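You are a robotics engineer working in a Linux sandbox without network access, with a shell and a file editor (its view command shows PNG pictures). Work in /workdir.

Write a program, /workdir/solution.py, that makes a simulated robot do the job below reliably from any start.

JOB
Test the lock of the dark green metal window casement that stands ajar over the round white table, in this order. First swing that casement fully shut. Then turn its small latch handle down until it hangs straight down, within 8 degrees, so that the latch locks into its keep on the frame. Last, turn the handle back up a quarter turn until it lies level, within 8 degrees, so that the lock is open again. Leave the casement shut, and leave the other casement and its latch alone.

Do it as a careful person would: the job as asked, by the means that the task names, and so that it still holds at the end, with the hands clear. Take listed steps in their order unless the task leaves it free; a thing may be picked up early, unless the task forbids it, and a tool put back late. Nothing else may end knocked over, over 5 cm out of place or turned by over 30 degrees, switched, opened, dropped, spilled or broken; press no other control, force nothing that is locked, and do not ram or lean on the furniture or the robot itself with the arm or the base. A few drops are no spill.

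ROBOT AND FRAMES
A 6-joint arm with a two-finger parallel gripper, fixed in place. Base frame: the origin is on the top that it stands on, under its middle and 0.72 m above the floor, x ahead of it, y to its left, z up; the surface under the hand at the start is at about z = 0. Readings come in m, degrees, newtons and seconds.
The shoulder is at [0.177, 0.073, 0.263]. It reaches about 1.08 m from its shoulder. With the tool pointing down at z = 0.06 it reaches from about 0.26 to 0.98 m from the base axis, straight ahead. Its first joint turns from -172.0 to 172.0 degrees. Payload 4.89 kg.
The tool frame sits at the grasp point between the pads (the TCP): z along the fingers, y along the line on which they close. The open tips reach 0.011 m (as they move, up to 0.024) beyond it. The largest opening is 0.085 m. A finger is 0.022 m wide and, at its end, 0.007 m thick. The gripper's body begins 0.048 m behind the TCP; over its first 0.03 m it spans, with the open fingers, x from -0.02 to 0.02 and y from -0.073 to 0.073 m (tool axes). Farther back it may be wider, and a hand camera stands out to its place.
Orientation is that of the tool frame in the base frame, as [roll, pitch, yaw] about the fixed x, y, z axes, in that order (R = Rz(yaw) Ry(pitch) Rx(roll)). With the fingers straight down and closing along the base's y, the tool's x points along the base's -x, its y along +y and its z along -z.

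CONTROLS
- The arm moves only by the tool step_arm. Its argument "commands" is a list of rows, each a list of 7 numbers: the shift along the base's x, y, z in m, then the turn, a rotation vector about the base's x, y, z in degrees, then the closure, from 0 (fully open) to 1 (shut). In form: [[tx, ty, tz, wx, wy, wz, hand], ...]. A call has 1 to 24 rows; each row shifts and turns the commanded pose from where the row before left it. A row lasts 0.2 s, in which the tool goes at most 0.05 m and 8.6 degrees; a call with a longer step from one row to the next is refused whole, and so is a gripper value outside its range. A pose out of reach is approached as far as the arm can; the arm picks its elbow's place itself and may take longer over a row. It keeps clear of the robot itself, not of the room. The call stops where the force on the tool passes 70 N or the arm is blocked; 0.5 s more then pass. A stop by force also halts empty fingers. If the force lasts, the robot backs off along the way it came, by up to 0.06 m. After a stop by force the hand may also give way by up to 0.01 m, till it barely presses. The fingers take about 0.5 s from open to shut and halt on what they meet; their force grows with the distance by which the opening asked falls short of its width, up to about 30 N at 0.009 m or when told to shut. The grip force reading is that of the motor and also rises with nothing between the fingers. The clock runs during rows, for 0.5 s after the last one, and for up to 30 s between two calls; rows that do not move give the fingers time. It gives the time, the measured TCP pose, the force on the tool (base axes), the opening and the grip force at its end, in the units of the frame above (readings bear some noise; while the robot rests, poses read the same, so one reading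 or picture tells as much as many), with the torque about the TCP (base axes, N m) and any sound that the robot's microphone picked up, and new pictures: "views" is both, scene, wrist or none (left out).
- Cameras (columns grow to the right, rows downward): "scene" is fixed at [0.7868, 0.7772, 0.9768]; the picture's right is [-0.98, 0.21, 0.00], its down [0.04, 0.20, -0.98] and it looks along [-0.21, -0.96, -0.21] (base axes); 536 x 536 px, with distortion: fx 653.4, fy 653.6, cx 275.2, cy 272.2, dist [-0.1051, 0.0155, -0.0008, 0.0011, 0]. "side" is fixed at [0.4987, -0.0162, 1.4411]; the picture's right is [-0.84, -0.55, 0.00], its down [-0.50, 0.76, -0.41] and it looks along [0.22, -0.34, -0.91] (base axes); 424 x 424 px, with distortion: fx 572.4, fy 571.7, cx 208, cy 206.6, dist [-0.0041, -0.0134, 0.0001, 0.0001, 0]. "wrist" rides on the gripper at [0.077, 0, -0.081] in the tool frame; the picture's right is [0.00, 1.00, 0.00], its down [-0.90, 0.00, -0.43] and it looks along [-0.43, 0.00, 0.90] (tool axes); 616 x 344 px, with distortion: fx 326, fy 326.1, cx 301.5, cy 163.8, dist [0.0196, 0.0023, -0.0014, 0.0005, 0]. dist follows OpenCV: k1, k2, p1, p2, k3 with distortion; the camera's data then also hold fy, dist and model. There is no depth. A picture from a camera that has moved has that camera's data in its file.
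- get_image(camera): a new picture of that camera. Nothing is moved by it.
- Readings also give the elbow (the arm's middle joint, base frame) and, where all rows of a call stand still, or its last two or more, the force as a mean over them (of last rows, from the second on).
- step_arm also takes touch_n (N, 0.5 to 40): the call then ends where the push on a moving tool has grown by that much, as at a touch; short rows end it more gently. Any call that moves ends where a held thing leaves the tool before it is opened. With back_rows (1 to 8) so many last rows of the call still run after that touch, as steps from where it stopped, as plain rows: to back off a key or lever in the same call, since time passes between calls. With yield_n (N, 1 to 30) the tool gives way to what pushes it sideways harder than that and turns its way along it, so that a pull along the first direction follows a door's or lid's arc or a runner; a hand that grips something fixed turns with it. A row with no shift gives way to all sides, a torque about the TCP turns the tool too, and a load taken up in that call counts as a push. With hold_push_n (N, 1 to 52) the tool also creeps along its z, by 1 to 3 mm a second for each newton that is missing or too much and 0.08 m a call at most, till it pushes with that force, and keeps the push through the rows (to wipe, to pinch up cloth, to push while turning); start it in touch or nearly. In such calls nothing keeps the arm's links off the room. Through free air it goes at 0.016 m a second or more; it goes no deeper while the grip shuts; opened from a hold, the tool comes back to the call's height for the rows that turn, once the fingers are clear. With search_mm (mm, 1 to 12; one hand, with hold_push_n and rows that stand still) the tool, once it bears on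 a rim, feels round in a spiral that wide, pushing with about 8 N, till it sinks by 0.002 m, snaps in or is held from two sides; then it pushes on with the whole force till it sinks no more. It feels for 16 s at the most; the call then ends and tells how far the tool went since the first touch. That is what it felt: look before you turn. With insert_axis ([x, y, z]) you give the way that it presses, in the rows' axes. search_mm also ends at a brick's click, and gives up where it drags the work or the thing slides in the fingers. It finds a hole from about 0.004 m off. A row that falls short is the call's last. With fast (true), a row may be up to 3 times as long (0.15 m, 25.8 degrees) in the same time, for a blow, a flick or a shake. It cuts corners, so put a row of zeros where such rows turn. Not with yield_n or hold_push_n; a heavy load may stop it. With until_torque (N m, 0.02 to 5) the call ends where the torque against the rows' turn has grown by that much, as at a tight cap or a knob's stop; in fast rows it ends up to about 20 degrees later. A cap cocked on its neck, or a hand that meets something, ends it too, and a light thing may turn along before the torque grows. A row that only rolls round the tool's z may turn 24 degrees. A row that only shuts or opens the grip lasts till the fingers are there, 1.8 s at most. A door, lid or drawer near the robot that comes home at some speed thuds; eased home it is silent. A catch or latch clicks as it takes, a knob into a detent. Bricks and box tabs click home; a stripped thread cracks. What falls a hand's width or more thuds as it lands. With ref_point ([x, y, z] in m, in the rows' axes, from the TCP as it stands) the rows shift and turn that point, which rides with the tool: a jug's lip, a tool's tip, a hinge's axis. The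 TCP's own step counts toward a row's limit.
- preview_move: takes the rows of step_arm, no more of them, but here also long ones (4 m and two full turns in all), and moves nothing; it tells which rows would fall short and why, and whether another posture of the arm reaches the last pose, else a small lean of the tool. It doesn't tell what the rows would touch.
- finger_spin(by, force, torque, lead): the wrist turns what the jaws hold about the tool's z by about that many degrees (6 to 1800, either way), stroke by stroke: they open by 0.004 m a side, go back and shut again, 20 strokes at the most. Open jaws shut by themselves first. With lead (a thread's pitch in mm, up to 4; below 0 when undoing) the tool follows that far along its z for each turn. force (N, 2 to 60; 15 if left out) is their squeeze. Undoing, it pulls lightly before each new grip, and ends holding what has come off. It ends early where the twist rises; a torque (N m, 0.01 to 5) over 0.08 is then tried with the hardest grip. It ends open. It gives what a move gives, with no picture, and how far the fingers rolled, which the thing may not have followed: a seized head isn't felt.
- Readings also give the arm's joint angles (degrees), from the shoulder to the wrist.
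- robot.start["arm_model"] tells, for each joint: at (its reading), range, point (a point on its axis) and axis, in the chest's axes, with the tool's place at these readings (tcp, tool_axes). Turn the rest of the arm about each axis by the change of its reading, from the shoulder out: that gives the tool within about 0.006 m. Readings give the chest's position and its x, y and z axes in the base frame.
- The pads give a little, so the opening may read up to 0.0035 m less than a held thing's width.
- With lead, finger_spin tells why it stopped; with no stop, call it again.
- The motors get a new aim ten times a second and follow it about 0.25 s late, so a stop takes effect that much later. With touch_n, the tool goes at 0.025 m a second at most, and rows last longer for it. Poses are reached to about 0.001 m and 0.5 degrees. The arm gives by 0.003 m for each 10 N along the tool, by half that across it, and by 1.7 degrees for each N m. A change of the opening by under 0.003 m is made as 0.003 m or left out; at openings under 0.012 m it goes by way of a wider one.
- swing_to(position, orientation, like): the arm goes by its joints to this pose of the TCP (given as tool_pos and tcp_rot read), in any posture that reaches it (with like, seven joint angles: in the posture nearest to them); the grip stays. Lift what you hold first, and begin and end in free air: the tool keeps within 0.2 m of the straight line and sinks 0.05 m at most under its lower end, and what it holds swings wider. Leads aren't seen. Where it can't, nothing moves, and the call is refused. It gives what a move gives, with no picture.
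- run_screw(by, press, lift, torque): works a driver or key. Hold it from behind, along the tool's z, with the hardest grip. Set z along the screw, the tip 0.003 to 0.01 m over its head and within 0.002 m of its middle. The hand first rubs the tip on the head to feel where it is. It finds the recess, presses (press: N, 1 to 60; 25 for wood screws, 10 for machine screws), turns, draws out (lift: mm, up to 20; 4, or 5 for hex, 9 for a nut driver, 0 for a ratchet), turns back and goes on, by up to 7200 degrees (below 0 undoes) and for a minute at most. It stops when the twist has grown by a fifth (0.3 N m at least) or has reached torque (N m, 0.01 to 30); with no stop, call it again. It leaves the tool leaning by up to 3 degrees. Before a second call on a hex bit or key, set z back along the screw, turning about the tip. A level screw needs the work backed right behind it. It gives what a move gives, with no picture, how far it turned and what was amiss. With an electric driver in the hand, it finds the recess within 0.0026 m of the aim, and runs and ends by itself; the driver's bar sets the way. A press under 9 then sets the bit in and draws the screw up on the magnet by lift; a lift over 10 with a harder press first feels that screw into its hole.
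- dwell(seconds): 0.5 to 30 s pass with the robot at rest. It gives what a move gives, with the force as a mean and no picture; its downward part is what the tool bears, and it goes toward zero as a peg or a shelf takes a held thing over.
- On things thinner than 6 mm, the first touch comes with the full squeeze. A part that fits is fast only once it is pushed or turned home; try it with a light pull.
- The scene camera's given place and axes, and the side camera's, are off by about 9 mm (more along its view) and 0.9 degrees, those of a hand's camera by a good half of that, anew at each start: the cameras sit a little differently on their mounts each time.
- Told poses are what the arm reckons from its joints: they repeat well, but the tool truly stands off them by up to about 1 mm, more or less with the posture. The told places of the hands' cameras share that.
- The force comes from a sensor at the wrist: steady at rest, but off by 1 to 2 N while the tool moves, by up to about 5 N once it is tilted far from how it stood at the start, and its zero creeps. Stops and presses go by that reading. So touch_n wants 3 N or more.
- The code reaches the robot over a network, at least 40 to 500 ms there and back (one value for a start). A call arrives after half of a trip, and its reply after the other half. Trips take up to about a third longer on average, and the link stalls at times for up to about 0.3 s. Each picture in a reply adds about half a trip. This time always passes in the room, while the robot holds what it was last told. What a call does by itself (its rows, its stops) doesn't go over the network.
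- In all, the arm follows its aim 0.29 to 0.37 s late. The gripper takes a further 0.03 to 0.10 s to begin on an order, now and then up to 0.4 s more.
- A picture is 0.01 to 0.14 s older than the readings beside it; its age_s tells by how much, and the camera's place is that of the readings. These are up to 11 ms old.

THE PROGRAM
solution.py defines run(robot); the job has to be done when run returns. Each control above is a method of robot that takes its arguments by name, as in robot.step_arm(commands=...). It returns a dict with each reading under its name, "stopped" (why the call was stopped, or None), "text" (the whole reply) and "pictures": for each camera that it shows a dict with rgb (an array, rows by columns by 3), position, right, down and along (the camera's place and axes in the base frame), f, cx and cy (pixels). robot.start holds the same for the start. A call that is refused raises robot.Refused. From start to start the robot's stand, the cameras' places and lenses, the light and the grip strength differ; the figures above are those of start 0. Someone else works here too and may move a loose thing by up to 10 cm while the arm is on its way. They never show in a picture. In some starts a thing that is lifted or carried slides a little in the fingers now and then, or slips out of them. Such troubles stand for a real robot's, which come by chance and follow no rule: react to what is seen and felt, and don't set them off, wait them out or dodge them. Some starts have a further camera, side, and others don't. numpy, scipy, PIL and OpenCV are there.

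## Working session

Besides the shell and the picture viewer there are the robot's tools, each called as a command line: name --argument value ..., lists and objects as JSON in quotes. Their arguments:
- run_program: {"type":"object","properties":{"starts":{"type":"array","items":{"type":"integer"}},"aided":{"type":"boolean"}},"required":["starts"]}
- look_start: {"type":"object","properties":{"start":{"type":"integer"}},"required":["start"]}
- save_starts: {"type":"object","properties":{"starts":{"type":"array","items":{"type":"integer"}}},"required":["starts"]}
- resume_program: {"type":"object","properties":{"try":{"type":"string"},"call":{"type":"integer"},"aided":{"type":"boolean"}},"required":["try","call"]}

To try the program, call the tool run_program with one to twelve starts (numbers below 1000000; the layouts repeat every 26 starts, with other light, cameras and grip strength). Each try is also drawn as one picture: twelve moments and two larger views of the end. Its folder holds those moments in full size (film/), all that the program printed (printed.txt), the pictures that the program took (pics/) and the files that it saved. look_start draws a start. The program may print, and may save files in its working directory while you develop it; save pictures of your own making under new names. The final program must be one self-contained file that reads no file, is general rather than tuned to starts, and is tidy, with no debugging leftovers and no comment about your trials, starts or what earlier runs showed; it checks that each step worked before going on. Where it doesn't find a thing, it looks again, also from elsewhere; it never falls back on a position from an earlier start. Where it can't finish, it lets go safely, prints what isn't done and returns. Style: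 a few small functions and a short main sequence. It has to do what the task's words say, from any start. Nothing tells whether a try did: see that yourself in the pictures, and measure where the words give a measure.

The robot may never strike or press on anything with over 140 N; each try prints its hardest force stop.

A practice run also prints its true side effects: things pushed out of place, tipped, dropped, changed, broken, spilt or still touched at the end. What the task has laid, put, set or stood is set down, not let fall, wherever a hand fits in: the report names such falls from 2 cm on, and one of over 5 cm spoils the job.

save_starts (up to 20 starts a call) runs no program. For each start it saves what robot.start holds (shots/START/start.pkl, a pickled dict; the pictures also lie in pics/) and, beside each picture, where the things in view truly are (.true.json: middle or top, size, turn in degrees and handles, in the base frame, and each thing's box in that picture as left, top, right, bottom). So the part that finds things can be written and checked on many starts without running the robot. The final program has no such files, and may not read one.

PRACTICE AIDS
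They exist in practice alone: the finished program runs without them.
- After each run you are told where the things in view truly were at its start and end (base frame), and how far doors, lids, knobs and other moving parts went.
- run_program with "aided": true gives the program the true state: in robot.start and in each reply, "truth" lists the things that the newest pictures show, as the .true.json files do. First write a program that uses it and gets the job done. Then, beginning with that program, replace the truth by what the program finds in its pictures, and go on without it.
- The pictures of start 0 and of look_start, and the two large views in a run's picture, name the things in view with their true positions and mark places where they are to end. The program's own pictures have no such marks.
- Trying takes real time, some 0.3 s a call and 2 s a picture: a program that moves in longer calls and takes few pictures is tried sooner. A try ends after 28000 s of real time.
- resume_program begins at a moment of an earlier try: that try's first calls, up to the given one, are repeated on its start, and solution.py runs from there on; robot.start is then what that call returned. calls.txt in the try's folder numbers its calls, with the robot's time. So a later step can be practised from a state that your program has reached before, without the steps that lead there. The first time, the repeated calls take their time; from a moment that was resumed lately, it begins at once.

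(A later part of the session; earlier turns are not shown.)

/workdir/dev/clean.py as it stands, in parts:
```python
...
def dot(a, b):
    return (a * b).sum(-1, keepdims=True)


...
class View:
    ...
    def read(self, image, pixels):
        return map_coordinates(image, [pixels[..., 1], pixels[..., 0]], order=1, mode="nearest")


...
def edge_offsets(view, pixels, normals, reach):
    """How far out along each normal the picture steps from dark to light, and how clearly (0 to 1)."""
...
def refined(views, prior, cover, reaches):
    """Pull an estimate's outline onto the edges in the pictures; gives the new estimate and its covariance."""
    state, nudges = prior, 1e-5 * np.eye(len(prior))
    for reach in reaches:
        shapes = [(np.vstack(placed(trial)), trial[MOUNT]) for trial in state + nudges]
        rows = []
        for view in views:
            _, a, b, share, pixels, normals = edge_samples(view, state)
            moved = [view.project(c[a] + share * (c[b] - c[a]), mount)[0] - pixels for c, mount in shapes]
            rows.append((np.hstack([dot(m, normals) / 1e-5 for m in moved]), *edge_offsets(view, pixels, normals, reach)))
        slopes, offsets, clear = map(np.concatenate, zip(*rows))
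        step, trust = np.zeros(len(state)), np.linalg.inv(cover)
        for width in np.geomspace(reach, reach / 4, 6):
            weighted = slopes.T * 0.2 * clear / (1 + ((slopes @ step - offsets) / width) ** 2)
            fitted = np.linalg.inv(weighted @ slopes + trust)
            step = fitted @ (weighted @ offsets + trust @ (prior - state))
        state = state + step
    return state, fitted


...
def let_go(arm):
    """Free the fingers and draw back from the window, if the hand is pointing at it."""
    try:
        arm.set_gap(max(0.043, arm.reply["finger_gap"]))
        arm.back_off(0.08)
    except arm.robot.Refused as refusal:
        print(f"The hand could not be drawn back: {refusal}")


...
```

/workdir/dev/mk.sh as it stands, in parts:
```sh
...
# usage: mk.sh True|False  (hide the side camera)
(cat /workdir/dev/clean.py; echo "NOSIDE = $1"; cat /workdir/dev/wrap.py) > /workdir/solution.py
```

run_program --starts '[3,11,24,37,46,61234]' --aided true

```text
start 3: the program ran to its end; ended at 138 s after 58 calls; force stops 0; side effects: none; picture: runs/013_start3/film.png
truly, at the start (base frame, m): near window casement middle [0.609, -0.347, 0.629], turned to 19.8 degrees (shut 0.0, open 50.0); near window latch middle [0.751, -0.252, 0.599], turned to 60.0 degrees (shut 0.0, open 90.0)
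truly, at the end (base frame, m): near window casement middle [0.614, -0.413, 0.629], turned to 0.0 degrees (shut 0.0, open 50.0); near window latch middle [0.776, -0.372, 0.608], turned to 90.0 degrees (shut 0.0, open 90.0)
truly, parts that move: near window casement turns from 0 (shut) to 50 (open) degrees: 19.8 at the start, -0 to 19.8 on the way, 0 at the end; near window latch turns from 0 (shut) to 90 (open) degrees: 60 at the start, -0 to 90 on the way, 90 at the end; far window latch turns from 0 (shut) to 90 (open) degrees: 0 at the start, 0 to 0 on the way, 0 at the end
table 3 (array([0.8 , 0.08, 0.  ]), np.float64(0.41666666666666663)) [  9. -16.   0.]
rough pivot err [ 16.64 -35.57   0.  ] hinge [-3.7  17.77  0.  ] head -1.50 ajar 12.50 (19.8) lever 45.0 (60.0) mount [0. 0. 0.] [0. 0. 0.]
fit 3 0.92/896 0.89/325 0.90/87 pivot err [-0.96 -0.83  1.33] hinge [-0.6  -1.59  1.33] head 0.07 ajar 19.86 (19.8) lever 60.3 (60.0) mount [-1.3  -3.86  4.26] [0.43 0.76 0.12]
  call 21 7 t 43.5 F [-0.7 -0.1  0.2] gap 0.0 q [-22.4, 34.0, 0.0, 58.9, 183.1, 135.7, 90.2] stopped in row 15: the force on the tool []
fit 4 0.99/592 0.97/382 0.98/131 pivot err [-1.1   1.81  1.6 ] hinge [-1.02  1.07  1.6 ] head 0.01 ajar 0.11 (-0.0) lever 60.0 (59.9) mount [-1.98 -4.35  2.51] [0.45 0.82 0.08]
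Done: shut the casement (ajar 0.1 degrees, lever 60.0 degrees).
  call 21 7 t 79.4 F [-2.9 -1.9 -1. ] gap 0.018 q [-22.0, 52.7, 0.0, 55.3, 221.4, 139.7, 161.6] stopped in row 19: the force on the tool []
fit 4 0.98/607 0.96/394 1.00/58 pivot err [-1.12  1.38  1.62] hinge [-1.07  0.86  1.62] head -0.01 ajar 0.09 (0.0) lever -0.1 (-0.0) mount [-1.95 -4.25  2.64] [0.45 0.83 0.08]
Done: lock the latch (ajar 0.1 degrees, lever -0.1 degrees).
  call 21 7 t 116.5 F [-0.4 -0.3 -3.7] gap 0.018 q [-24.2, 25.6, 0.0, 72.8, 164.8, 137.9, 112.2] stopped in row 16: the force on the tool []
fit 4 0.98/599 0.97/369 0.94/100 pivot err [-0.94  1.14  1.6 ] hinge [-0.94  1.09  1.6 ] head -0.03 ajar 0.04 (0.0) lever 90.1 (90.0) mount [-2.11 -4.37  2.6 ] [0.45 0.84 0.08]
Done: unlock the latch (ajar 0.0 degrees, lever 90.1 degrees).

start 11: the program ran to its end; ended at 151 s after 58 calls; force stops 0; side effects: none; picture: runs/013_start11/film.png
truly, at the start (base frame, m): near window casement middle [0.747, 0.115, 0.629], turned to 19.8 degrees (shut 0.0, open 50.0); near window latch middle [0.78, 0.282, 0.599], turned to 60.0 degrees (shut 0.0, open 90.0)
truly, at the end (base frame, m): near window casement middle [0.797, 0.072, 0.629], turned to 0.0 degrees (shut 0.0, open 50.0); near window latch middle [0.882, 0.216, 0.608], turned to 90.0 degrees (shut 0.0, open 90.0)
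truly, parts that move: near window casement turns from 0 (shut) to 50 (open) degrees: 19.8 at the start, -0 to 19.8 on the way, 0 at the end; near window latch turns from 0 (shut) to 90 (open) degrees: 60 at the start, -0 to 90 on the way, 90 at the end; far window latch turns from 0 (shut) to 90 (open) degrees: 0 at the start, 0 to 0 on the way, 0 at the end
table 3 (array([0.56, 0.56, 0.  ]), np.float64(0.47222222222222227)) [-2.03  3.01  0.  ]
rough pivot err [ 35.3  -80.25  -0.  ] hinge [9.97 3.01 0.  ] head 0.00 ajar 7.50 (19.8) lever 45.0 (60.0) mount [0. 0. 0.] [0. 0. 0.]
fit 3 0.92/973 0.87/429 0.89/137 pivot err [-1.23 -2.71  1.11] hinge [ 1.52 -2.95  1.11] head 0.03 ajar 19.85 (19.8) lever 60.3 (60.0) mount [-1.28 -0.38 -2.53] [ 0.41 -0.32  0.16]
  call 21 7 t 45.6 F [-2.05  1.48 -0.6 ] gap 0.0 q [18.6, 38.9, 0.0, 50.7, 179.5, 131.6, 90.2] stopped in row 14: the force on the tool []
fit 4 0.98/613 0.95/388 0.98/136 pivot err [-0.9  -0.    1.26] hinge [-0.19 -1.    1.26] head -0.01 ajar 0.10 (-0.0) lever 59.9 (59.9) mount [-2.03 -1.07 -4.47] [ 0.41 -0.26  0.13]
Done: shut the casement (ajar 0.1 degrees, lever 59.9 degrees).
  call 21 7 t 84.8 F [-5.16  0.35 -0.7 ] gap 0.0173 q [19.2, 57.8, 0.0, 45.8, 215.7, 136.4, 163.7] stopped in row 16: the force on the tool []
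fit 4 0.97/625 0.95/396 1.00/58 pivot err [-1.1   0.16  1.27] hinge [-0.45 -1.03  1.27] head -0.01 ajar 0.10 (0.0) lever 0.1 (-0.0) mount [-1.96 -1.05 -4.72] [ 0.43 -0.26  0.12]
Done: lock the latch (ajar 0.1 degrees, lever 0.1 degrees).
  call 21 7 t 126.2 F [-2.19  0.64 -4.8 ] gap 0.0173 q [16.8, 30.6, 0.0, 65.5, 164.1, 134.0, 109.8] stopped in row 15: the force on the tool []
fit 4 0.98/631 0.96/381 0.92/100 pivot err [-0.87 -0.12  1.46] hinge [-0.54 -0.69  1.46] head -0.03 ajar 0.03 (0.0) lever 90.1 (90.0) mount [-2.   -1.15 -4.85] [ 0.44 -0.24  0.12]
Done: unlock the latch (ajar 0.0 degrees, lever 90.1 degrees).

start 24: the program ran to its end; ended at 147 s after 58 calls; force stops 0; side effects: none; picture: runs/013_start24/film.png
truly, at the start (base frame, m): near window casement middle [0.747, 0.115, 0.629], turned to 19.8 degrees (shut 0.0, open 50.0); near window latch middle [0.78, 0.282, 0.599], turned to 60.0 degrees (shut 0.0, open 90.0)
truly, at the end (base frame, m): near window casement middle [0.797, 0.072, 0.629], turned to 0.0 degrees (shut 0.0, open 50.0); near window latch middle [0.882, 0.215, 0.608], turned to 90.0 degrees (shut 0.0, open 90.0)
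truly, parts that move: near window casement turns from 0 (shut) to 50 (open) degrees: 19.8 at the start, -0 to 19.8 on the way, 0 at the end; near window latch turns from 0 (shut) to 90 (open) degrees: 60 at the start, -0 to 90 on the way, 90 at the end; far window latch turns from 0 (shut) to 90 (open) degrees: 0 at the start, 0 to 0 on the way, 0 at the end
table 3 (array([0.58, 0.56, 0.  ]), np.float64(0.3333333333333333)) [17.97  3.01  0.  ]
rough pivot err [ 15.33 -37.65   0.  ] hinge [-6.03  3.01  0.  ] head 0.00 ajar 12.50 (19.8) lever 45.0 (60.0) mount [0. 0. 0.] [0. 0. 0.]
fit 3 0.92/930 0.89/380 0.91/133 pivot err [-1.55 -2.79  1.46] hinge [ 0.61 -2.98  1.46] head -0.08 ajar 19.83 (19.8) lever 60.3 (60.0) mount [-2.42 -1.99 11.41] [ 0.24  0.49 -0.4 ]
  call 21 7 t 45.6 F [0.49 5.3  2.5 ] gap 0.0 q [18.6, 39.2, 0.0, 50.4, 179.9, 132.1, 89.8] stopped in row 15: the force on the tool []
fit 4 0.99/563 0.97/369 0.98/129 pivot err [-1.78 -0.52  1.72] hinge [-1.14 -1.42  1.72] head -0.13 ajar 0.08 (-0.0) lever 60.0 (59.9) mount [-3.   -2.42  9.83] [ 0.24  0.55 -0.41]
Done: shut the casement (ajar 0.1 degrees, lever 60.0 degrees).
  call 21 7 t 84.1 F [-2.47  3.89  2.3 ] gap 0.0179 q [19.1, 57.7, 0.0, 45.7, 215.3, 136.6, 164.1] stopped in row 16: the force on the tool []
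fit 4 0.99/570 0.98/378 1.00/57 pivot err [-1.75 -0.14  1.73] hinge [-1.29 -1.21  1.73] head -0.12 ajar 0.09 (0.0) lever -0.1 (-0.0) mount [-3.02 -2.41  9.58] [ 0.25  0.55 -0.41]
Done: lock the latch (ajar 0.1 degrees, lever -0.1 degrees).
  call 21 7 t 124.4 F [-0.28  3.96 -2.  ] gap 0.0175 q [16.7, 30.6, 0.0, 65.5, 164.5, 134.1, 109.5] stopped in row 16: the force on the tool []
fit 4 0.99/570 0.97/357 0.94/98 pivot err [-1.52 -0.3   1.71] hinge [-1.34 -0.89  1.71] head -0.14 ajar 0.04 (0.0) lever 90.1 (90.0) mount [-3.14 -2.47  9.45] [ 0.26  0.56 -0.41]
Done: unlock the latch (ajar 0.0 degrees, lever 90.1 degrees).

start 37: the program ran to its end; ended at 135 s after 58 calls; force stops 0; side effects: none; picture: runs/013_start37/film.png
truly, at the start (base frame, m): near window casement middle [0.747, 0.115, 0.629], turned to 19.8 degrees (shut 0.0, open 50.0); near window latch middle [0.78, 0.282, 0.599], turned to 60.0 degrees (shut 0.0, open 90.0)
truly, at the end (base frame, m): near window casement middle [0.797, 0.072, 0.629], turned to 0.0 degrees (shut 0.0, open 50.0); near window latch middle [0.882, 0.216, 0.608], turned to 90.0 degrees (shut 0.0, open 90.0)
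truly, parts that move: near window casement turns from 0 (shut) to 50 (open) degrees: 19.8 at the start, -0 to 19.8 on the way, 0 at the end; near window latch turns from 0 (shut) to 90 (open) degrees: 60 at the start, -0 to 90 on the way, 90 at the end; far window latch turns from 0 (shut) to 90 (open) degrees: 0 at the start, 0 to 0 on the way, 0 at the end
table 3 (array([0.54, 0.56, 0.  ]), np.float64(0.47222222222222215)) [-22.03   3.01   0.  ]
rough pivot err [ 20.98 -26.34   0.  ] hinge [-10.03  15.01   0.  ] head 0.00 ajar 12.50 (19.8) lever 45.0 (60.0) mount [0. 0. 0.] [0. 0. 0.]
fit 3 0.91/969 0.87/436 0.89/133 pivot err [-0.43 -2.8   1.5 ] hinge [ 1.6  -2.26  1.5 ] head 0.05 ajar 19.74 (19.8) lever 60.3 (60.0) mount [-0.9  -3.69  3.2 ] [-0.55  0.06 -0.71]
  call 21 7 t 44.7 F [ 2.19 -0.64  2.3 ] gap 0.0 q [18.6, 39.1, 0.0, 50.6, 180.0, 131.6, 90.3] stopped in row 14: the force on the tool []
fit 4 0.99/569 0.97/379 0.98/136 pivot err [-1.11  0.6   1.42] hinge [-0.81 -0.69  1.42] head -0.02 ajar 0.10 (-0.0) lever 60.1 (59.9) mount [-1.89 -4.47  1.1 ] [-0.58  0.13 -0.73]
Done: shut the casement (ajar 0.1 degrees, lever 60.1 degrees).
  call 21 7 t 78.4 F [ 0.14 -3.11  2.6 ] gap 0.0179 q [19.1, 57.2, 0.0, 46.7, 215.2, 136.1, 164.4] stopped in row 16: the force on the tool []
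fit 4 0.98/584 0.97/389 1.00/58 pivot err [-1.28  0.83  1.48] hinge [-1.04 -0.69  1.48] head -0.04 ajar 0.13 (0.0) lever -0.2 (-0.0) mount [-2.13 -4.68  1.03] [-0.6   0.15 -0.73]
Done: lock the latch (ajar 0.1 degrees, lever -0.2 degrees).
  call 21 7 t 114.3 F [ 1.27 -1.13 -2.5 ] gap 0.0177 q [16.8, 30.6, 0.0, 65.5, 164.2, 134.3, 109.9] stopped in row 15: the force on the tool []
fit 4 0.98/589 0.98/367 0.92/100 pivot err [-0.94  0.17  1.52] hinge [-0.88 -0.47  1.52] head -0.06 ajar 0.04 (0.0) lever 90.1 (90.0) mount [-2.04 -4.89  1.  ] [-0.63  0.16 -0.73]
Done: unlock the latch (ajar 0.0 degrees, lever 90.1 degrees).

start 46: the program ran to its end; ended at 151 s after 58 calls; force stops 0; side effects: none; picture: runs/013_start46/film.png
truly, at the start (base frame, m): near window casement middle [0.747, 0.115, 0.629], turned to 19.8 degrees (shut 0.0, open 50.0); near window latch middle [0.78, 0.282, 0.599], turned to 60.0 degrees (shut 0.0, open 90.0)
truly, at the end (base frame, m): near window casement middle [0.797, 0.072, 0.629], turned to 0.0 degrees (shut 0.0, open 50.0); near window latch middle [0.882, 0.216, 0.608], turned to 90.0 degrees (shut 0.0, open 90.0)
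truly, parts that move: near window casement turns from 0 (shut) to 50 (open) degrees: 19.8 at the start, -0 to 19.8 on the way, 0 at the end; near window latch turns from 0 (shut) to 90 (open) degrees: 60 at the start, -0 to 90 on the way, 90 at the end; far window latch turns from 0 (shut) to 90 (open) degrees: 0 at the start, 0 to 0 on the way, 0 at the end
table 3 (array([0.54, 0.56, 0.  ]), np.float64(0.4166666666666666)) [-22.03   3.01   0.  ]
rough pivot err [ 15.64 -11.01   0.  ] hinge [-10.03  15.01   0.  ] head 0.00 ajar 15.00 (19.8) lever 45.0 (60.0) mount [0. 0. 0.] [0. 0. 0.]
fit 3 0.92/972 0.87/434 0.94/127 pivot err [-0.84 -0.27  0.  ] hinge [-0.91 -0.6   0.  ] head -0.02 ajar 19.74 (19.8) lever 60.3 (60.0) mount [ 1.45  4.47 -2.81] [-0.36  0.34 -0.11]
  call 21 7 t 47.5 F [0.   1.41 0.2 ] gap 0.0 q [18.8, 39.6, 0.0, 50.0, 180.1, 132.6, 89.7] stopped in row 17: the force on the tool []
fit 4 0.98/579 0.97/393 0.99/141 pivot err [-0.75  0.82  0.46] hinge [-1.25  0.16  0.46] head -0.06 ajar 0.04 (-0.0) lever 59.9 (59.9) mount [ 1.46  3.69 -3.34] [-0.41  0.36 -0.12]
Done: shut the casement (ajar 0.0 degrees, lever 59.9 degrees).
  call 21 7 t 87.9 F [-2.9  -0.64  0.1 ] gap 0.0173 q [19.2, 57.6, 0.0, 46.1, 215.4, 136.6, 164.1] stopped in row 16: the force on the tool []
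fit 4 0.99/577 0.96/400 1.00/58 pivot err [-0.76  0.39  0.37] hinge [-0.96 -0.14  0.37] head -0.05 ajar 0.02 (0.0) lever 0.2 (-0.0) mount [ 1.37  3.78 -3.27] [-0.4   0.37 -0.12]
Done: lock the latch (ajar 0.0 degrees, lever 0.2 degrees).
  call 21 7 t 128.2 F [ 0.    0.99 -4.6 ] gap 0.0173 q [16.7, 30.6, 0.0, 65.7, 164.4, 133.7, 109.8] stopped in row 15: the force on the tool []
fit 4 0.98/579 0.97/381 0.95/99 pivot err [-0.75  0.38  0.44] hinge [-0.9  -0.19  0.44] head -0.04 ajar 0.02 (0.0) lever 90.0 (90.0) mount [ 1.28  3.87 -3.24] [-0.38  0.38 -0.12]
Done: unlock the latch (ajar 0.0 degrees, lever 90.0 degrees).

start 61234: the program ran to its end; ended at 135 s after 58 calls; force stops 0; side effects: none; picture: runs/013_start61234/film.png
truly, at the start (base frame, m): near window casement middle [0.711, 0.15, 0.629], turned to 19.8 degrees (shut 0.0, open 50.0); near window latch middle [0.744, 0.317, 0.599], turned to 60.0 degrees (shut 0.0, open 90.0)
truly, at the end (base frame, m): near window casement middle [0.761, 0.107, 0.629], turned to 0.0 degrees (shut 0.0, open 50.0); near window latch middle [0.846, 0.251, 0.608], turned to 90.0 degrees (shut 0.0, open 90.0)
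truly, parts that move: near window casement turns from 0 (shut) to 50 (open) degrees: 19.8 at the start, -0 to 19.8 on the way, 0 at the end; near window latch turns from 0 (shut) to 90 (open) degrees: 60 at the start, -0 to 90 on the way, 90 at the end; far window latch turns from 0 (shut) to 90 (open) degrees: 0 at the start, 0 to 0 on the way, 0 at the end
table 3 (array([0.54, 0.58, 0.  ]), np.float64(0.6111111111111112)) [ 12.97 -11.99   0.  ]
rough pivot err [  0.48 -17.65   0.  ] hinge [ 32.57 -18.61   0.  ] head 3.00 ajar 20.00 (19.8) lever 45.0 (60.0) mount [0. 0. 0.] [0. 0. 0.]
fit 3 0.92/942 0.88/380 0.88/120 pivot err [-0.7  -1.29  0.14] hinge [ 1.93 -1.94  0.14] head 0.12 ajar 19.92 (19.8) lever 60.2 (60.0) mount [ 3.88 -3.17 -5.01] [ 0.31 -0.21  0.27]
  call 21 7 t 42.9 F [ 3.82  3.82 -1.9 ] gap 0.0 q [22.6, 37.2, 0.0, 54.0, 181.7, 135.5, 89.5] stopped in row 14: the force on the tool []
fit 4 0.97/626 0.95/390 0.98/134 pivot err [-0.76  0.61  0.68] hinge [-0.42 -0.56  0.68] head 0.02 ajar 0.09 (-0.0) lever 60.0 (59.9) mount [ 3.95 -3.91 -6.8 ] [ 0.28 -0.18  0.25]
Done: shut the casement (ajar 0.1 degrees, lever 60.0 degrees).
  call 21 7 t 77.8 F [ 2.19  2.19 -0.8 ] gap 0.0169 q [22.8, 55.9, 0.0, 49.3, 218.8, 139.4, 161.8] stopped in row 15: the force on the tool []
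fit 4 0.97/638 0.95/405 1.00/58 pivot err [-0.71  1.11  0.6 ] hinge [-0.72 -0.18  0.6 ] head 0.02 ajar 0.09 (0.0) lever -0.1 (-0.0) mount [ 3.79 -4.01 -7.13] [ 0.28 -0.17  0.25]
Done: lock the latch (ajar 0.1 degrees, lever -0.1 degrees).
  call 21 7 t 114.6 F [ 3.82  2.26 -5.1 ] gap 0.0172 q [20.9, 28.5, 0.0, 68.7, 163.6, 137.9, 112.2] stopped in row 15: the force on the tool []
fit 4 0.97/638 0.96/383 0.93/100 pivot err [-0.84  1.17  0.76] hinge [-0.8  -0.28  0.76] head 0.02 ajar 0.10 (0.0) lever 90.1 (90.0) mount [ 3.75 -3.8  -7.14] [ 0.29 -0.17  0.25]
Done: unlock the latch (ajar 0.1 degrees, lever 90.1 degrees).
```

```bash
cd /workdir; python3 - <<'EOF'
p='dev/clean.py'; s=open(p).read()
old="""            rows.append((np.hstack([dot(m, normals) / 1e-5 for m in moved]), *edge_offsets(view, pixels, normals, reach)))
"""
new="""            slopes = np.hstack([dot(shift, normals) / 1e-5 for shift in moved])
            rows.append((slopes, *edge_offsets(view, pixels, normals, reach)))
"""
assert old in s; s=s.replace(old,new)
old='"""Free the fingers and draw back from the window, if the hand is pointing at it."""'
assert old in s; s=s.replace(old,'"""Free the fingers and draw the hand back."""')
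open(p,'w').write(s)
import ast,re
t=ast.parse(s)
names=[n.name for n in ast.walk(t) if isinstance(n,(ast.FunctionDef,ast.ClassDef))]+[n.id for n in ast.walk(t) if isinstance(n,ast.Name) and isinstance(n.ctx,ast.Store)]
print([n for n in set(names) if len(re.findall(r'\b'+n+r'\b',s))<2])
EOF
awk 'length>120{print FILENAME": "FNR": "length}' dev/clean.py; cp dev/clean.py solution.py; python3 -c "import solution"; grep -n "open(\|pickle\|truth" solution.py; wc -l solution.py
```

```text
['run']
547 solution.py
```

run_program --starts '[700001,700102,700203,700304,700405,700506,700607,700708,700809,700910,701011,701112]'

```text
start 700001: the program ran to its end; ended at 134 s after 58 calls; force stops 0; side effects: none; picture: runs/014_start700001/film.png
truly, at the start (base frame, m): near window casement middle [0.609, -0.347, 0.629], turned to 19.8 degrees (shut 0.0, open 50.0); near window latch middle [0.751, -0.252, 0.599], turned to 60.0 degrees (shut 0.0, open 90.0)
truly, at the end (base frame, m): near window casement middle [0.614, -0.413, 0.629], turned to -0.0 degrees (shut 0.0, open 50.0); near window latch middle [0.776, -0.372, 0.608], turned to 90.0 degrees (shut 0.0, open 90.0)
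truly, parts that move: near window casement turns from 0 (shut) to 50 (open) degrees: 19.8 at the start, -0 to 19.8 on the way, -0 at the end; near window latch turns from 0 (shut) to 90 (open) degrees: 60 at the start, -0 to 90 on the way, 90 at the end; far window latch turns from 0 (shut) to 90 (open) degrees: 0 at the start, 0 to 0 on the way, 0 at the end
Done: shut the casement (ajar 0.1 degrees, lever 60.0 degrees).
Done: lock the latch (ajar 0.1 degrees, lever -0.2 degrees).
Done: unlock the latch (ajar 0.1 degrees, lever 90.1 degrees).

start 700102: the program ran to its end; ended at 134 s after 58 calls; force stops 0; side effects: none; picture: runs/014_start700102/film.png
truly, at the start (base frame, m): near window casement middle [0.609, -0.347, 0.629], turned to 19.8 degrees (shut 0.0, open 50.0); near window latch middle [0.751, -0.252, 0.599], turned to 60.0 degrees (shut 0.0, open 90.0)
truly, at the end (base frame, m): near window casement middle [0.614, -0.413, 0.629], turned to 0.0 degrees (shut 0.0, open 50.0); near window latch middle [0.776, -0.372, 0.608], turned to 90.0 degrees (shut 0.0, open 90.0)
truly, parts that move: near window casement turns from 0 (shut) to 50 (open) degrees: 19.8 at the start, -0 to 19.8 on the way, 0 at the end; near window latch turns from 0 (shut) to 90 (open) degrees: 60 at the start, -0 to 90 on the way, 90 at the end; far window latch turns from 0 (shut) to 90 (open) degrees: 0 at the start, 0 to 0 on the way, 0 at the end
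Done: shut the casement (ajar 0.1 degrees, lever 60.1 degrees).
Done: lock the latch (ajar 0.1 degrees, lever 0.0 degrees).
Done: unlock the latch (ajar 0.1 degrees, lever 90.2 degrees).

start 700203: the program ran to its end; ended at 142 s after 58 calls; force stops 0; side effects: none; picture: runs/014_start700203/film.png
truly, at the start (base frame, m): near window casement middle [0.711, 0.15, 0.629], turned to 19.8 degrees (shut 0.0, open 50.0); near window latch middle [0.744, 0.317, 0.599], turned to 60.0 degrees (shut 0.0, open 90.0)
truly, at the end (base frame, m): near window casement middle [0.761, 0.107, 0.629], turned to -0.0 degrees (shut 0.0, open 50.0); near window latch middle [0.846, 0.251, 0.608], turned to 90.0 degrees (shut 0.0, open 90.0)
truly, parts that move: near window casement turns from 0 (shut) to 50 (open) degrees: 19.8 at the start, -0 to 19.8 on the way, -0 at the end; near window latch turns from 0 (shut) to 90 (open) degrees: 60 at the start, -0 to 90 on the way, 90 at the end; far window latch turns from 0 (shut) to 90 (open) degrees: 0 at the start, 0 to 0 on the way, 0 at the end
Done: shut the casement (ajar 0.1 degrees, lever 60.1 degrees).
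Done: lock the latch (ajar 0.1 degrees, lever 0.0 degrees).
Done: unlock the latch (ajar 0.1 degrees, lever 89.9 degrees).

start 700304: the program ran to its end; ended at 137 s after 58 calls; force stops 0; side effects: none; picture: runs/014_start700304/film.png
truly, at the start (base frame, m): near window casement middle [0.747, 0.115, 0.629], turned to 19.8 degrees (shut 0.0, open 50.0); near window latch middle [0.78, 0.282, 0.599], turned to 60.0 degrees (shut 0.0, open 90.0)
truly, at the end (base frame, m): near window casement middle [0.797, 0.072, 0.629], turned to 0.0 degrees (shut 0.0, open 50.0); near window latch middle [0.882, 0.216, 0.608], turned to 90.0 degrees (shut 0.0, open 90.0)
truly, parts that move: near window casement turns from 0 (shut) to 50 (open) degrees: 19.8 at the start, -0 to 19.8 on the way, 0 at the end; near window latch turns from 0 (shut) to 90 (open) degrees: 60 at the start, -0 to 90 on the way, 90 at the end; far window latch turns from 0 (shut) to 90 (open) degrees: 0 at the start, 0 to 0 on the way, 0 at the end
Done: shut the casement (ajar 0.1 degrees, lever 60.0 degrees).
Done: lock the latch (ajar 0.1 degrees, lever -0.1 degrees).
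Done: unlock the latch (ajar 0.1 degrees, lever 90.0 degrees).

start 700405: the program ran to its end; ended at 140 s after 58 calls; force stops 0; side effects: none; picture: runs/014_start700405/film.png
truly, at the start (base frame, m): near window casement middle [0.747, 0.115, 0.629], turned to 19.8 degrees (shut 0.0, open 50.0); near window latch middle [0.78, 0.282, 0.599], turned to 60.0 degrees (shut 0.0, open 90.0)
truly, at the end (base frame, m): near window casement middle [0.797, 0.072, 0.629], turned to 0.0 degrees (shut 0.0, open 50.0); near window latch middle [0.882, 0.216, 0.608], turned to 90.0 degrees (shut 0.0, open 90.0)
truly, parts that move: near window casement turns from 0 (shut) to 50 (open) degrees: 19.8 at the start, -0 to 19.8 on the way, 0 at the end; near window latch turns from 0 (shut) to 90 (open) degrees: 60 at the start, -0 to 90 on the way, 90 at the end; far window latch turns from 0 (shut) to 90 (open) degrees: 0 at the start, 0 to 0 on the way, 0 at the end
Done: shut the casement (ajar 0.1 degrees, lever 60.0 degrees).
Done: lock the latch (ajar 0.1 degrees, lever -0.3 degrees).
Done: unlock the latch (ajar 0.1 degrees, lever 90.1 degrees).

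start 700506: the program ran to its end; ended at 139 s after 58 calls; force stops 0; side effects: none; picture: runs/014_start700506/film.png
truly, at the start (base frame, m): near window casement middle [0.747, 0.115, 0.629], turned to 19.8 degrees (shut 0.0, open 50.0); near window latch middle [0.78, 0.282, 0.599], turned to 60.0 degrees (shut 0.0, open 90.0)
truly, at the end (base frame, m): near window casement middle [0.797, 0.072, 0.629], turned to 0.0 degrees (shut 0.0, open 50.0); near window latch middle [0.882, 0.216, 0.608], turned to 90.0 degrees (shut 0.0, open 90.0)
truly, parts that move: near window casement turns from 0 (shut) to 50 (open) degrees: 19.8 at the start, -0 to 19.8 on the way, 0 at the end; near window latch turns from 0 (shut) to 90 (open) degrees: 60 at the start, -0 to 90 on the way, 90 at the end; far window latch turns from 0 (shut) to 90 (open) degrees: 0 at the start, 0 to 0 on the way, 0 at the end
Done: shut the casement (ajar 0.1 degrees, lever 60.1 degrees).
Done: lock the latch (ajar 0.1 degrees, lever -0.2 degrees).
Done: unlock the latch (ajar 0.1 degrees, lever 90.1 degrees).

start 700607: the program ran to its end; ended at 144 s after 58 calls; force stops 0; side effects: none; picture: runs/014_start700607/film.png
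truly, at the start (base frame, m): near window casement middle [0.747, 0.115, 0.629], turned to 19.8 degrees (shut 0.0, open 50.0); near window latch middle [0.78, 0.282, 0.599], turned to 60.0 degrees (shut 0.0, open 90.0)
truly, at the end (base frame, m): near window casement middle [0.797, 0.072, 0.629], turned to 0.0 degrees (shut 0.0, open 50.0); near window latch middle [0.882, 0.216, 0.608], turned to 90.0 degrees (shut 0.0, open 90.0)
truly, parts that move: near window casement turns from 0 (shut) to 50 (open) degrees: 19.8 at the start, -0 to 19.8 on the way, 0 at the end; near window latch turns from 0 (shut) to 90 (open) degrees: 60 at the start, -0 to 90 on the way, 90 at the end; far window latch turns from 0 (shut) to 90 (open) degrees: 0 at the start, 0 to 0 on the way, 0 at the end
Done: shut the casement (ajar 0.0 degrees, lever 60.0 degrees).
Done: lock the latch (ajar 0.1 degrees, lever 0.3 degrees).
Done: unlock the latch (ajar 0.1 degrees, lever 90.0 degrees).

start 700708: the program ran to its end; ended at 136 s after 58 calls; force stops 0; side effects: none; picture: runs/014_start700708/film.png
truly, at the start (base frame, m): near window casement middle [0.747, 0.115, 0.629], turned to 19.8 degrees (shut 0.0, open 50.0); near window latch middle [0.78, 0.282, 0.599], turned to 60.0 degrees (shut 0.0, open 90.0)
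truly, at the end (base frame, m): near window casement middle [0.797, 0.072, 0.629], turned to 0.0 degrees (shut 0.0, open 50.0); near window latch middle [0.882, 0.216, 0.608], turned to 90.0 degrees (shut 0.0, open 90.0)
truly, parts that move: near window casement turns from 0 (shut) to 50 (open) degrees: 19.8 at the start, -0 to 19.8 on the way, 0 at the end; near window latch turns from 0 (shut) to 90 (open) degrees: 60 at the start, -0 to 90 on the way, 90 at the end; far window latch turns from 0 (shut) to 90 (open) degrees: 0 at the start, 0 to 0 on the way, 0 at the end
Done: shut the casement (ajar 0.1 degrees, lever 60.0 degrees).
Done: lock the latch (ajar 0.1 degrees, lever -0.1 degrees).
Done: unlock the latch (ajar 0.0 degrees, lever 90.2 degrees).

start 700809: the program ran to its end; ended at 154 s after 58 calls; force stops 0; side effects: none; picture: runs/014_start700809/film.png
truly, at the start (base frame, m): near window casement middle [0.747, 0.115, 0.629], turned to 19.8 degrees (shut 0.0, open 50.0); near window latch middle [0.78, 0.282, 0.599], turned to 60.0 degrees (shut 0.0, open 90.0)
truly, at the end (base frame, m): near window casement middle [0.797, 0.072, 0.629], turned to 0.0 degrees (shut 0.0, open 50.0); near window latch middle [0.882, 0.216, 0.608], turned to 90.0 degrees (shut 0.0, open 90.0)
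truly, parts that move: near window casement turns from 0 (shut) to 50 (open) degrees: 19.8 at the start, -0 to 19.8 on the way, 0 at the end; near window latch turns from 0 (shut) to 90 (open) degrees: 60 at the start, -0 to 90 on the way, 90 at the end; far window latch turns from 0 (shut) to 90 (open) degrees: 0 at the start, 0 to 0 on the way, 0 at the end
Done: shut the casement (ajar 0.1 degrees, lever 60.1 degrees).
Done: lock the latch (ajar 0.1 degrees, lever -0.2 degrees).
Done: unlock the latch (ajar 0.1 degrees, lever 90.1 degrees).

start 700910: the program ran to its end; ended at 136 s after 58 calls; force stops 0; side effects: none; picture: runs/014_start700910/film.png
truly, at the start (base frame, m): near window casement middle [0.747, 0.115, 0.629], turned to 19.8 degrees (shut 0.0, open 50.0); near window latch middle [0.78, 0.282, 0.599], turned to 60.0 degrees (shut 0.0, open 90.0)
truly, at the end (base frame, m): near window casement middle [0.797, 0.072, 0.629], turned to 0.0 degrees (shut 0.0, open 50.0); near window latch middle [0.882, 0.216, 0.608], turned to 90.0 degrees (shut 0.0, open 90.0)
truly, parts that move: near window casement turns from 0 (shut) to 50 (open) degrees: 19.8 at the start, -0 to 19.8 on the way, 0 at the end; near window latch turns from 0 (shut) to 90 (open) degrees: 60 at the start, -0 to 90 on the way, 90 at the end; far window latch turns from 0 (shut) to 90 (open) degrees: 0 at the start, 0 to 0 on the way, 0 at the end
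Done: shut the casement (ajar 0.1 degrees, lever 60.1 degrees).
Done: lock the latch (ajar 0.2 degrees, lever -0.4 degrees).
Done: unlock the latch (ajar 0.0 degrees, lever 90.1 degrees).

start 701011: the program ran to its end; ended at 153 s after 58 calls; force stops 0; side effects: none; picture: runs/014_start701011/film.png
truly, at the start (base frame, m): near window casement middle [0.747, 0.115, 0.629], turned to 19.8 degrees (shut 0.0, open 50.0); near window latch middle [0.78, 0.282, 0.599], turned to 60.0 degrees (shut 0.0, open 90.0)
truly, at the end (base frame, m): near window casement middle [0.797, 0.072, 0.629], turned to 0.0 degrees (shut 0.0, open 50.0); near window latch middle [0.882, 0.216, 0.608], turned to 90.0 degrees (shut 0.0, open 90.0)
truly, parts that move: near window casement turns from 0 (shut) to 50 (open) degrees: 19.8 at the start, -0 to 19.8 on the way, 0 at the end; near window latch turns from 0 (shut) to 90 (open) degrees: 60 at the start, -0 to 90 on the way, 90 at the end; far window latch turns from 0 (shut) to 90 (open) degrees: 0 at the start, 0 to 0 on the way, 0 at the end
Done: shut the casement (ajar 0.1 degrees, lever 60.0 degrees).
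Done: lock the latch (ajar 0.2 degrees, lever -0.3 degrees).
Done: unlock the latch (ajar 0.1 degrees, lever 90.1 degrees).

start 701112: the program ran to its end; ended at 141 s after 58 calls; force stops 0; side effects: none; picture: runs/014_start701112/film.png
truly, at the start (base frame, m): near window casement middle [0.747, 0.115, 0.629], turned to 19.8 degrees (shut 0.0, open 50.0); near window latch middle [0.78, 0.282, 0.599], turned to 60.0 degrees (shut 0.0, open 90.0)
truly, at the end (base frame, m): near window casement middle [0.797, 0.072, 0.629], turned to 0.0 degrees (shut 0.0, open 50.0); near window latch middle [0.882, 0.216, 0.608], turned to 90.0 degrees (shut 0.0, open 90.0)
truly, parts that move: near window casement turns from 0 (shut) to 50 (open) degrees: 19.8 at the start, -0 to 19.8 on the way, 0 at the end; near window latch turns from 0 (shut) to 90 (open) degrees: 60 at the start, -0 to 90 on the way, 90 at the end; far window latch turns from 0 (shut) to 90 (open) degrees: 0 at the start, 0 to 0 on the way, 0 at the end
Done: shut the casement (ajar 0.1 degrees, lever 60.0 degrees).
Done: lock the latch (ajar 0.1 degrees, lever 0.1 degrees).
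Done: unlock the latch (ajar 0.1 degrees, lever 90.0 degrees).
```

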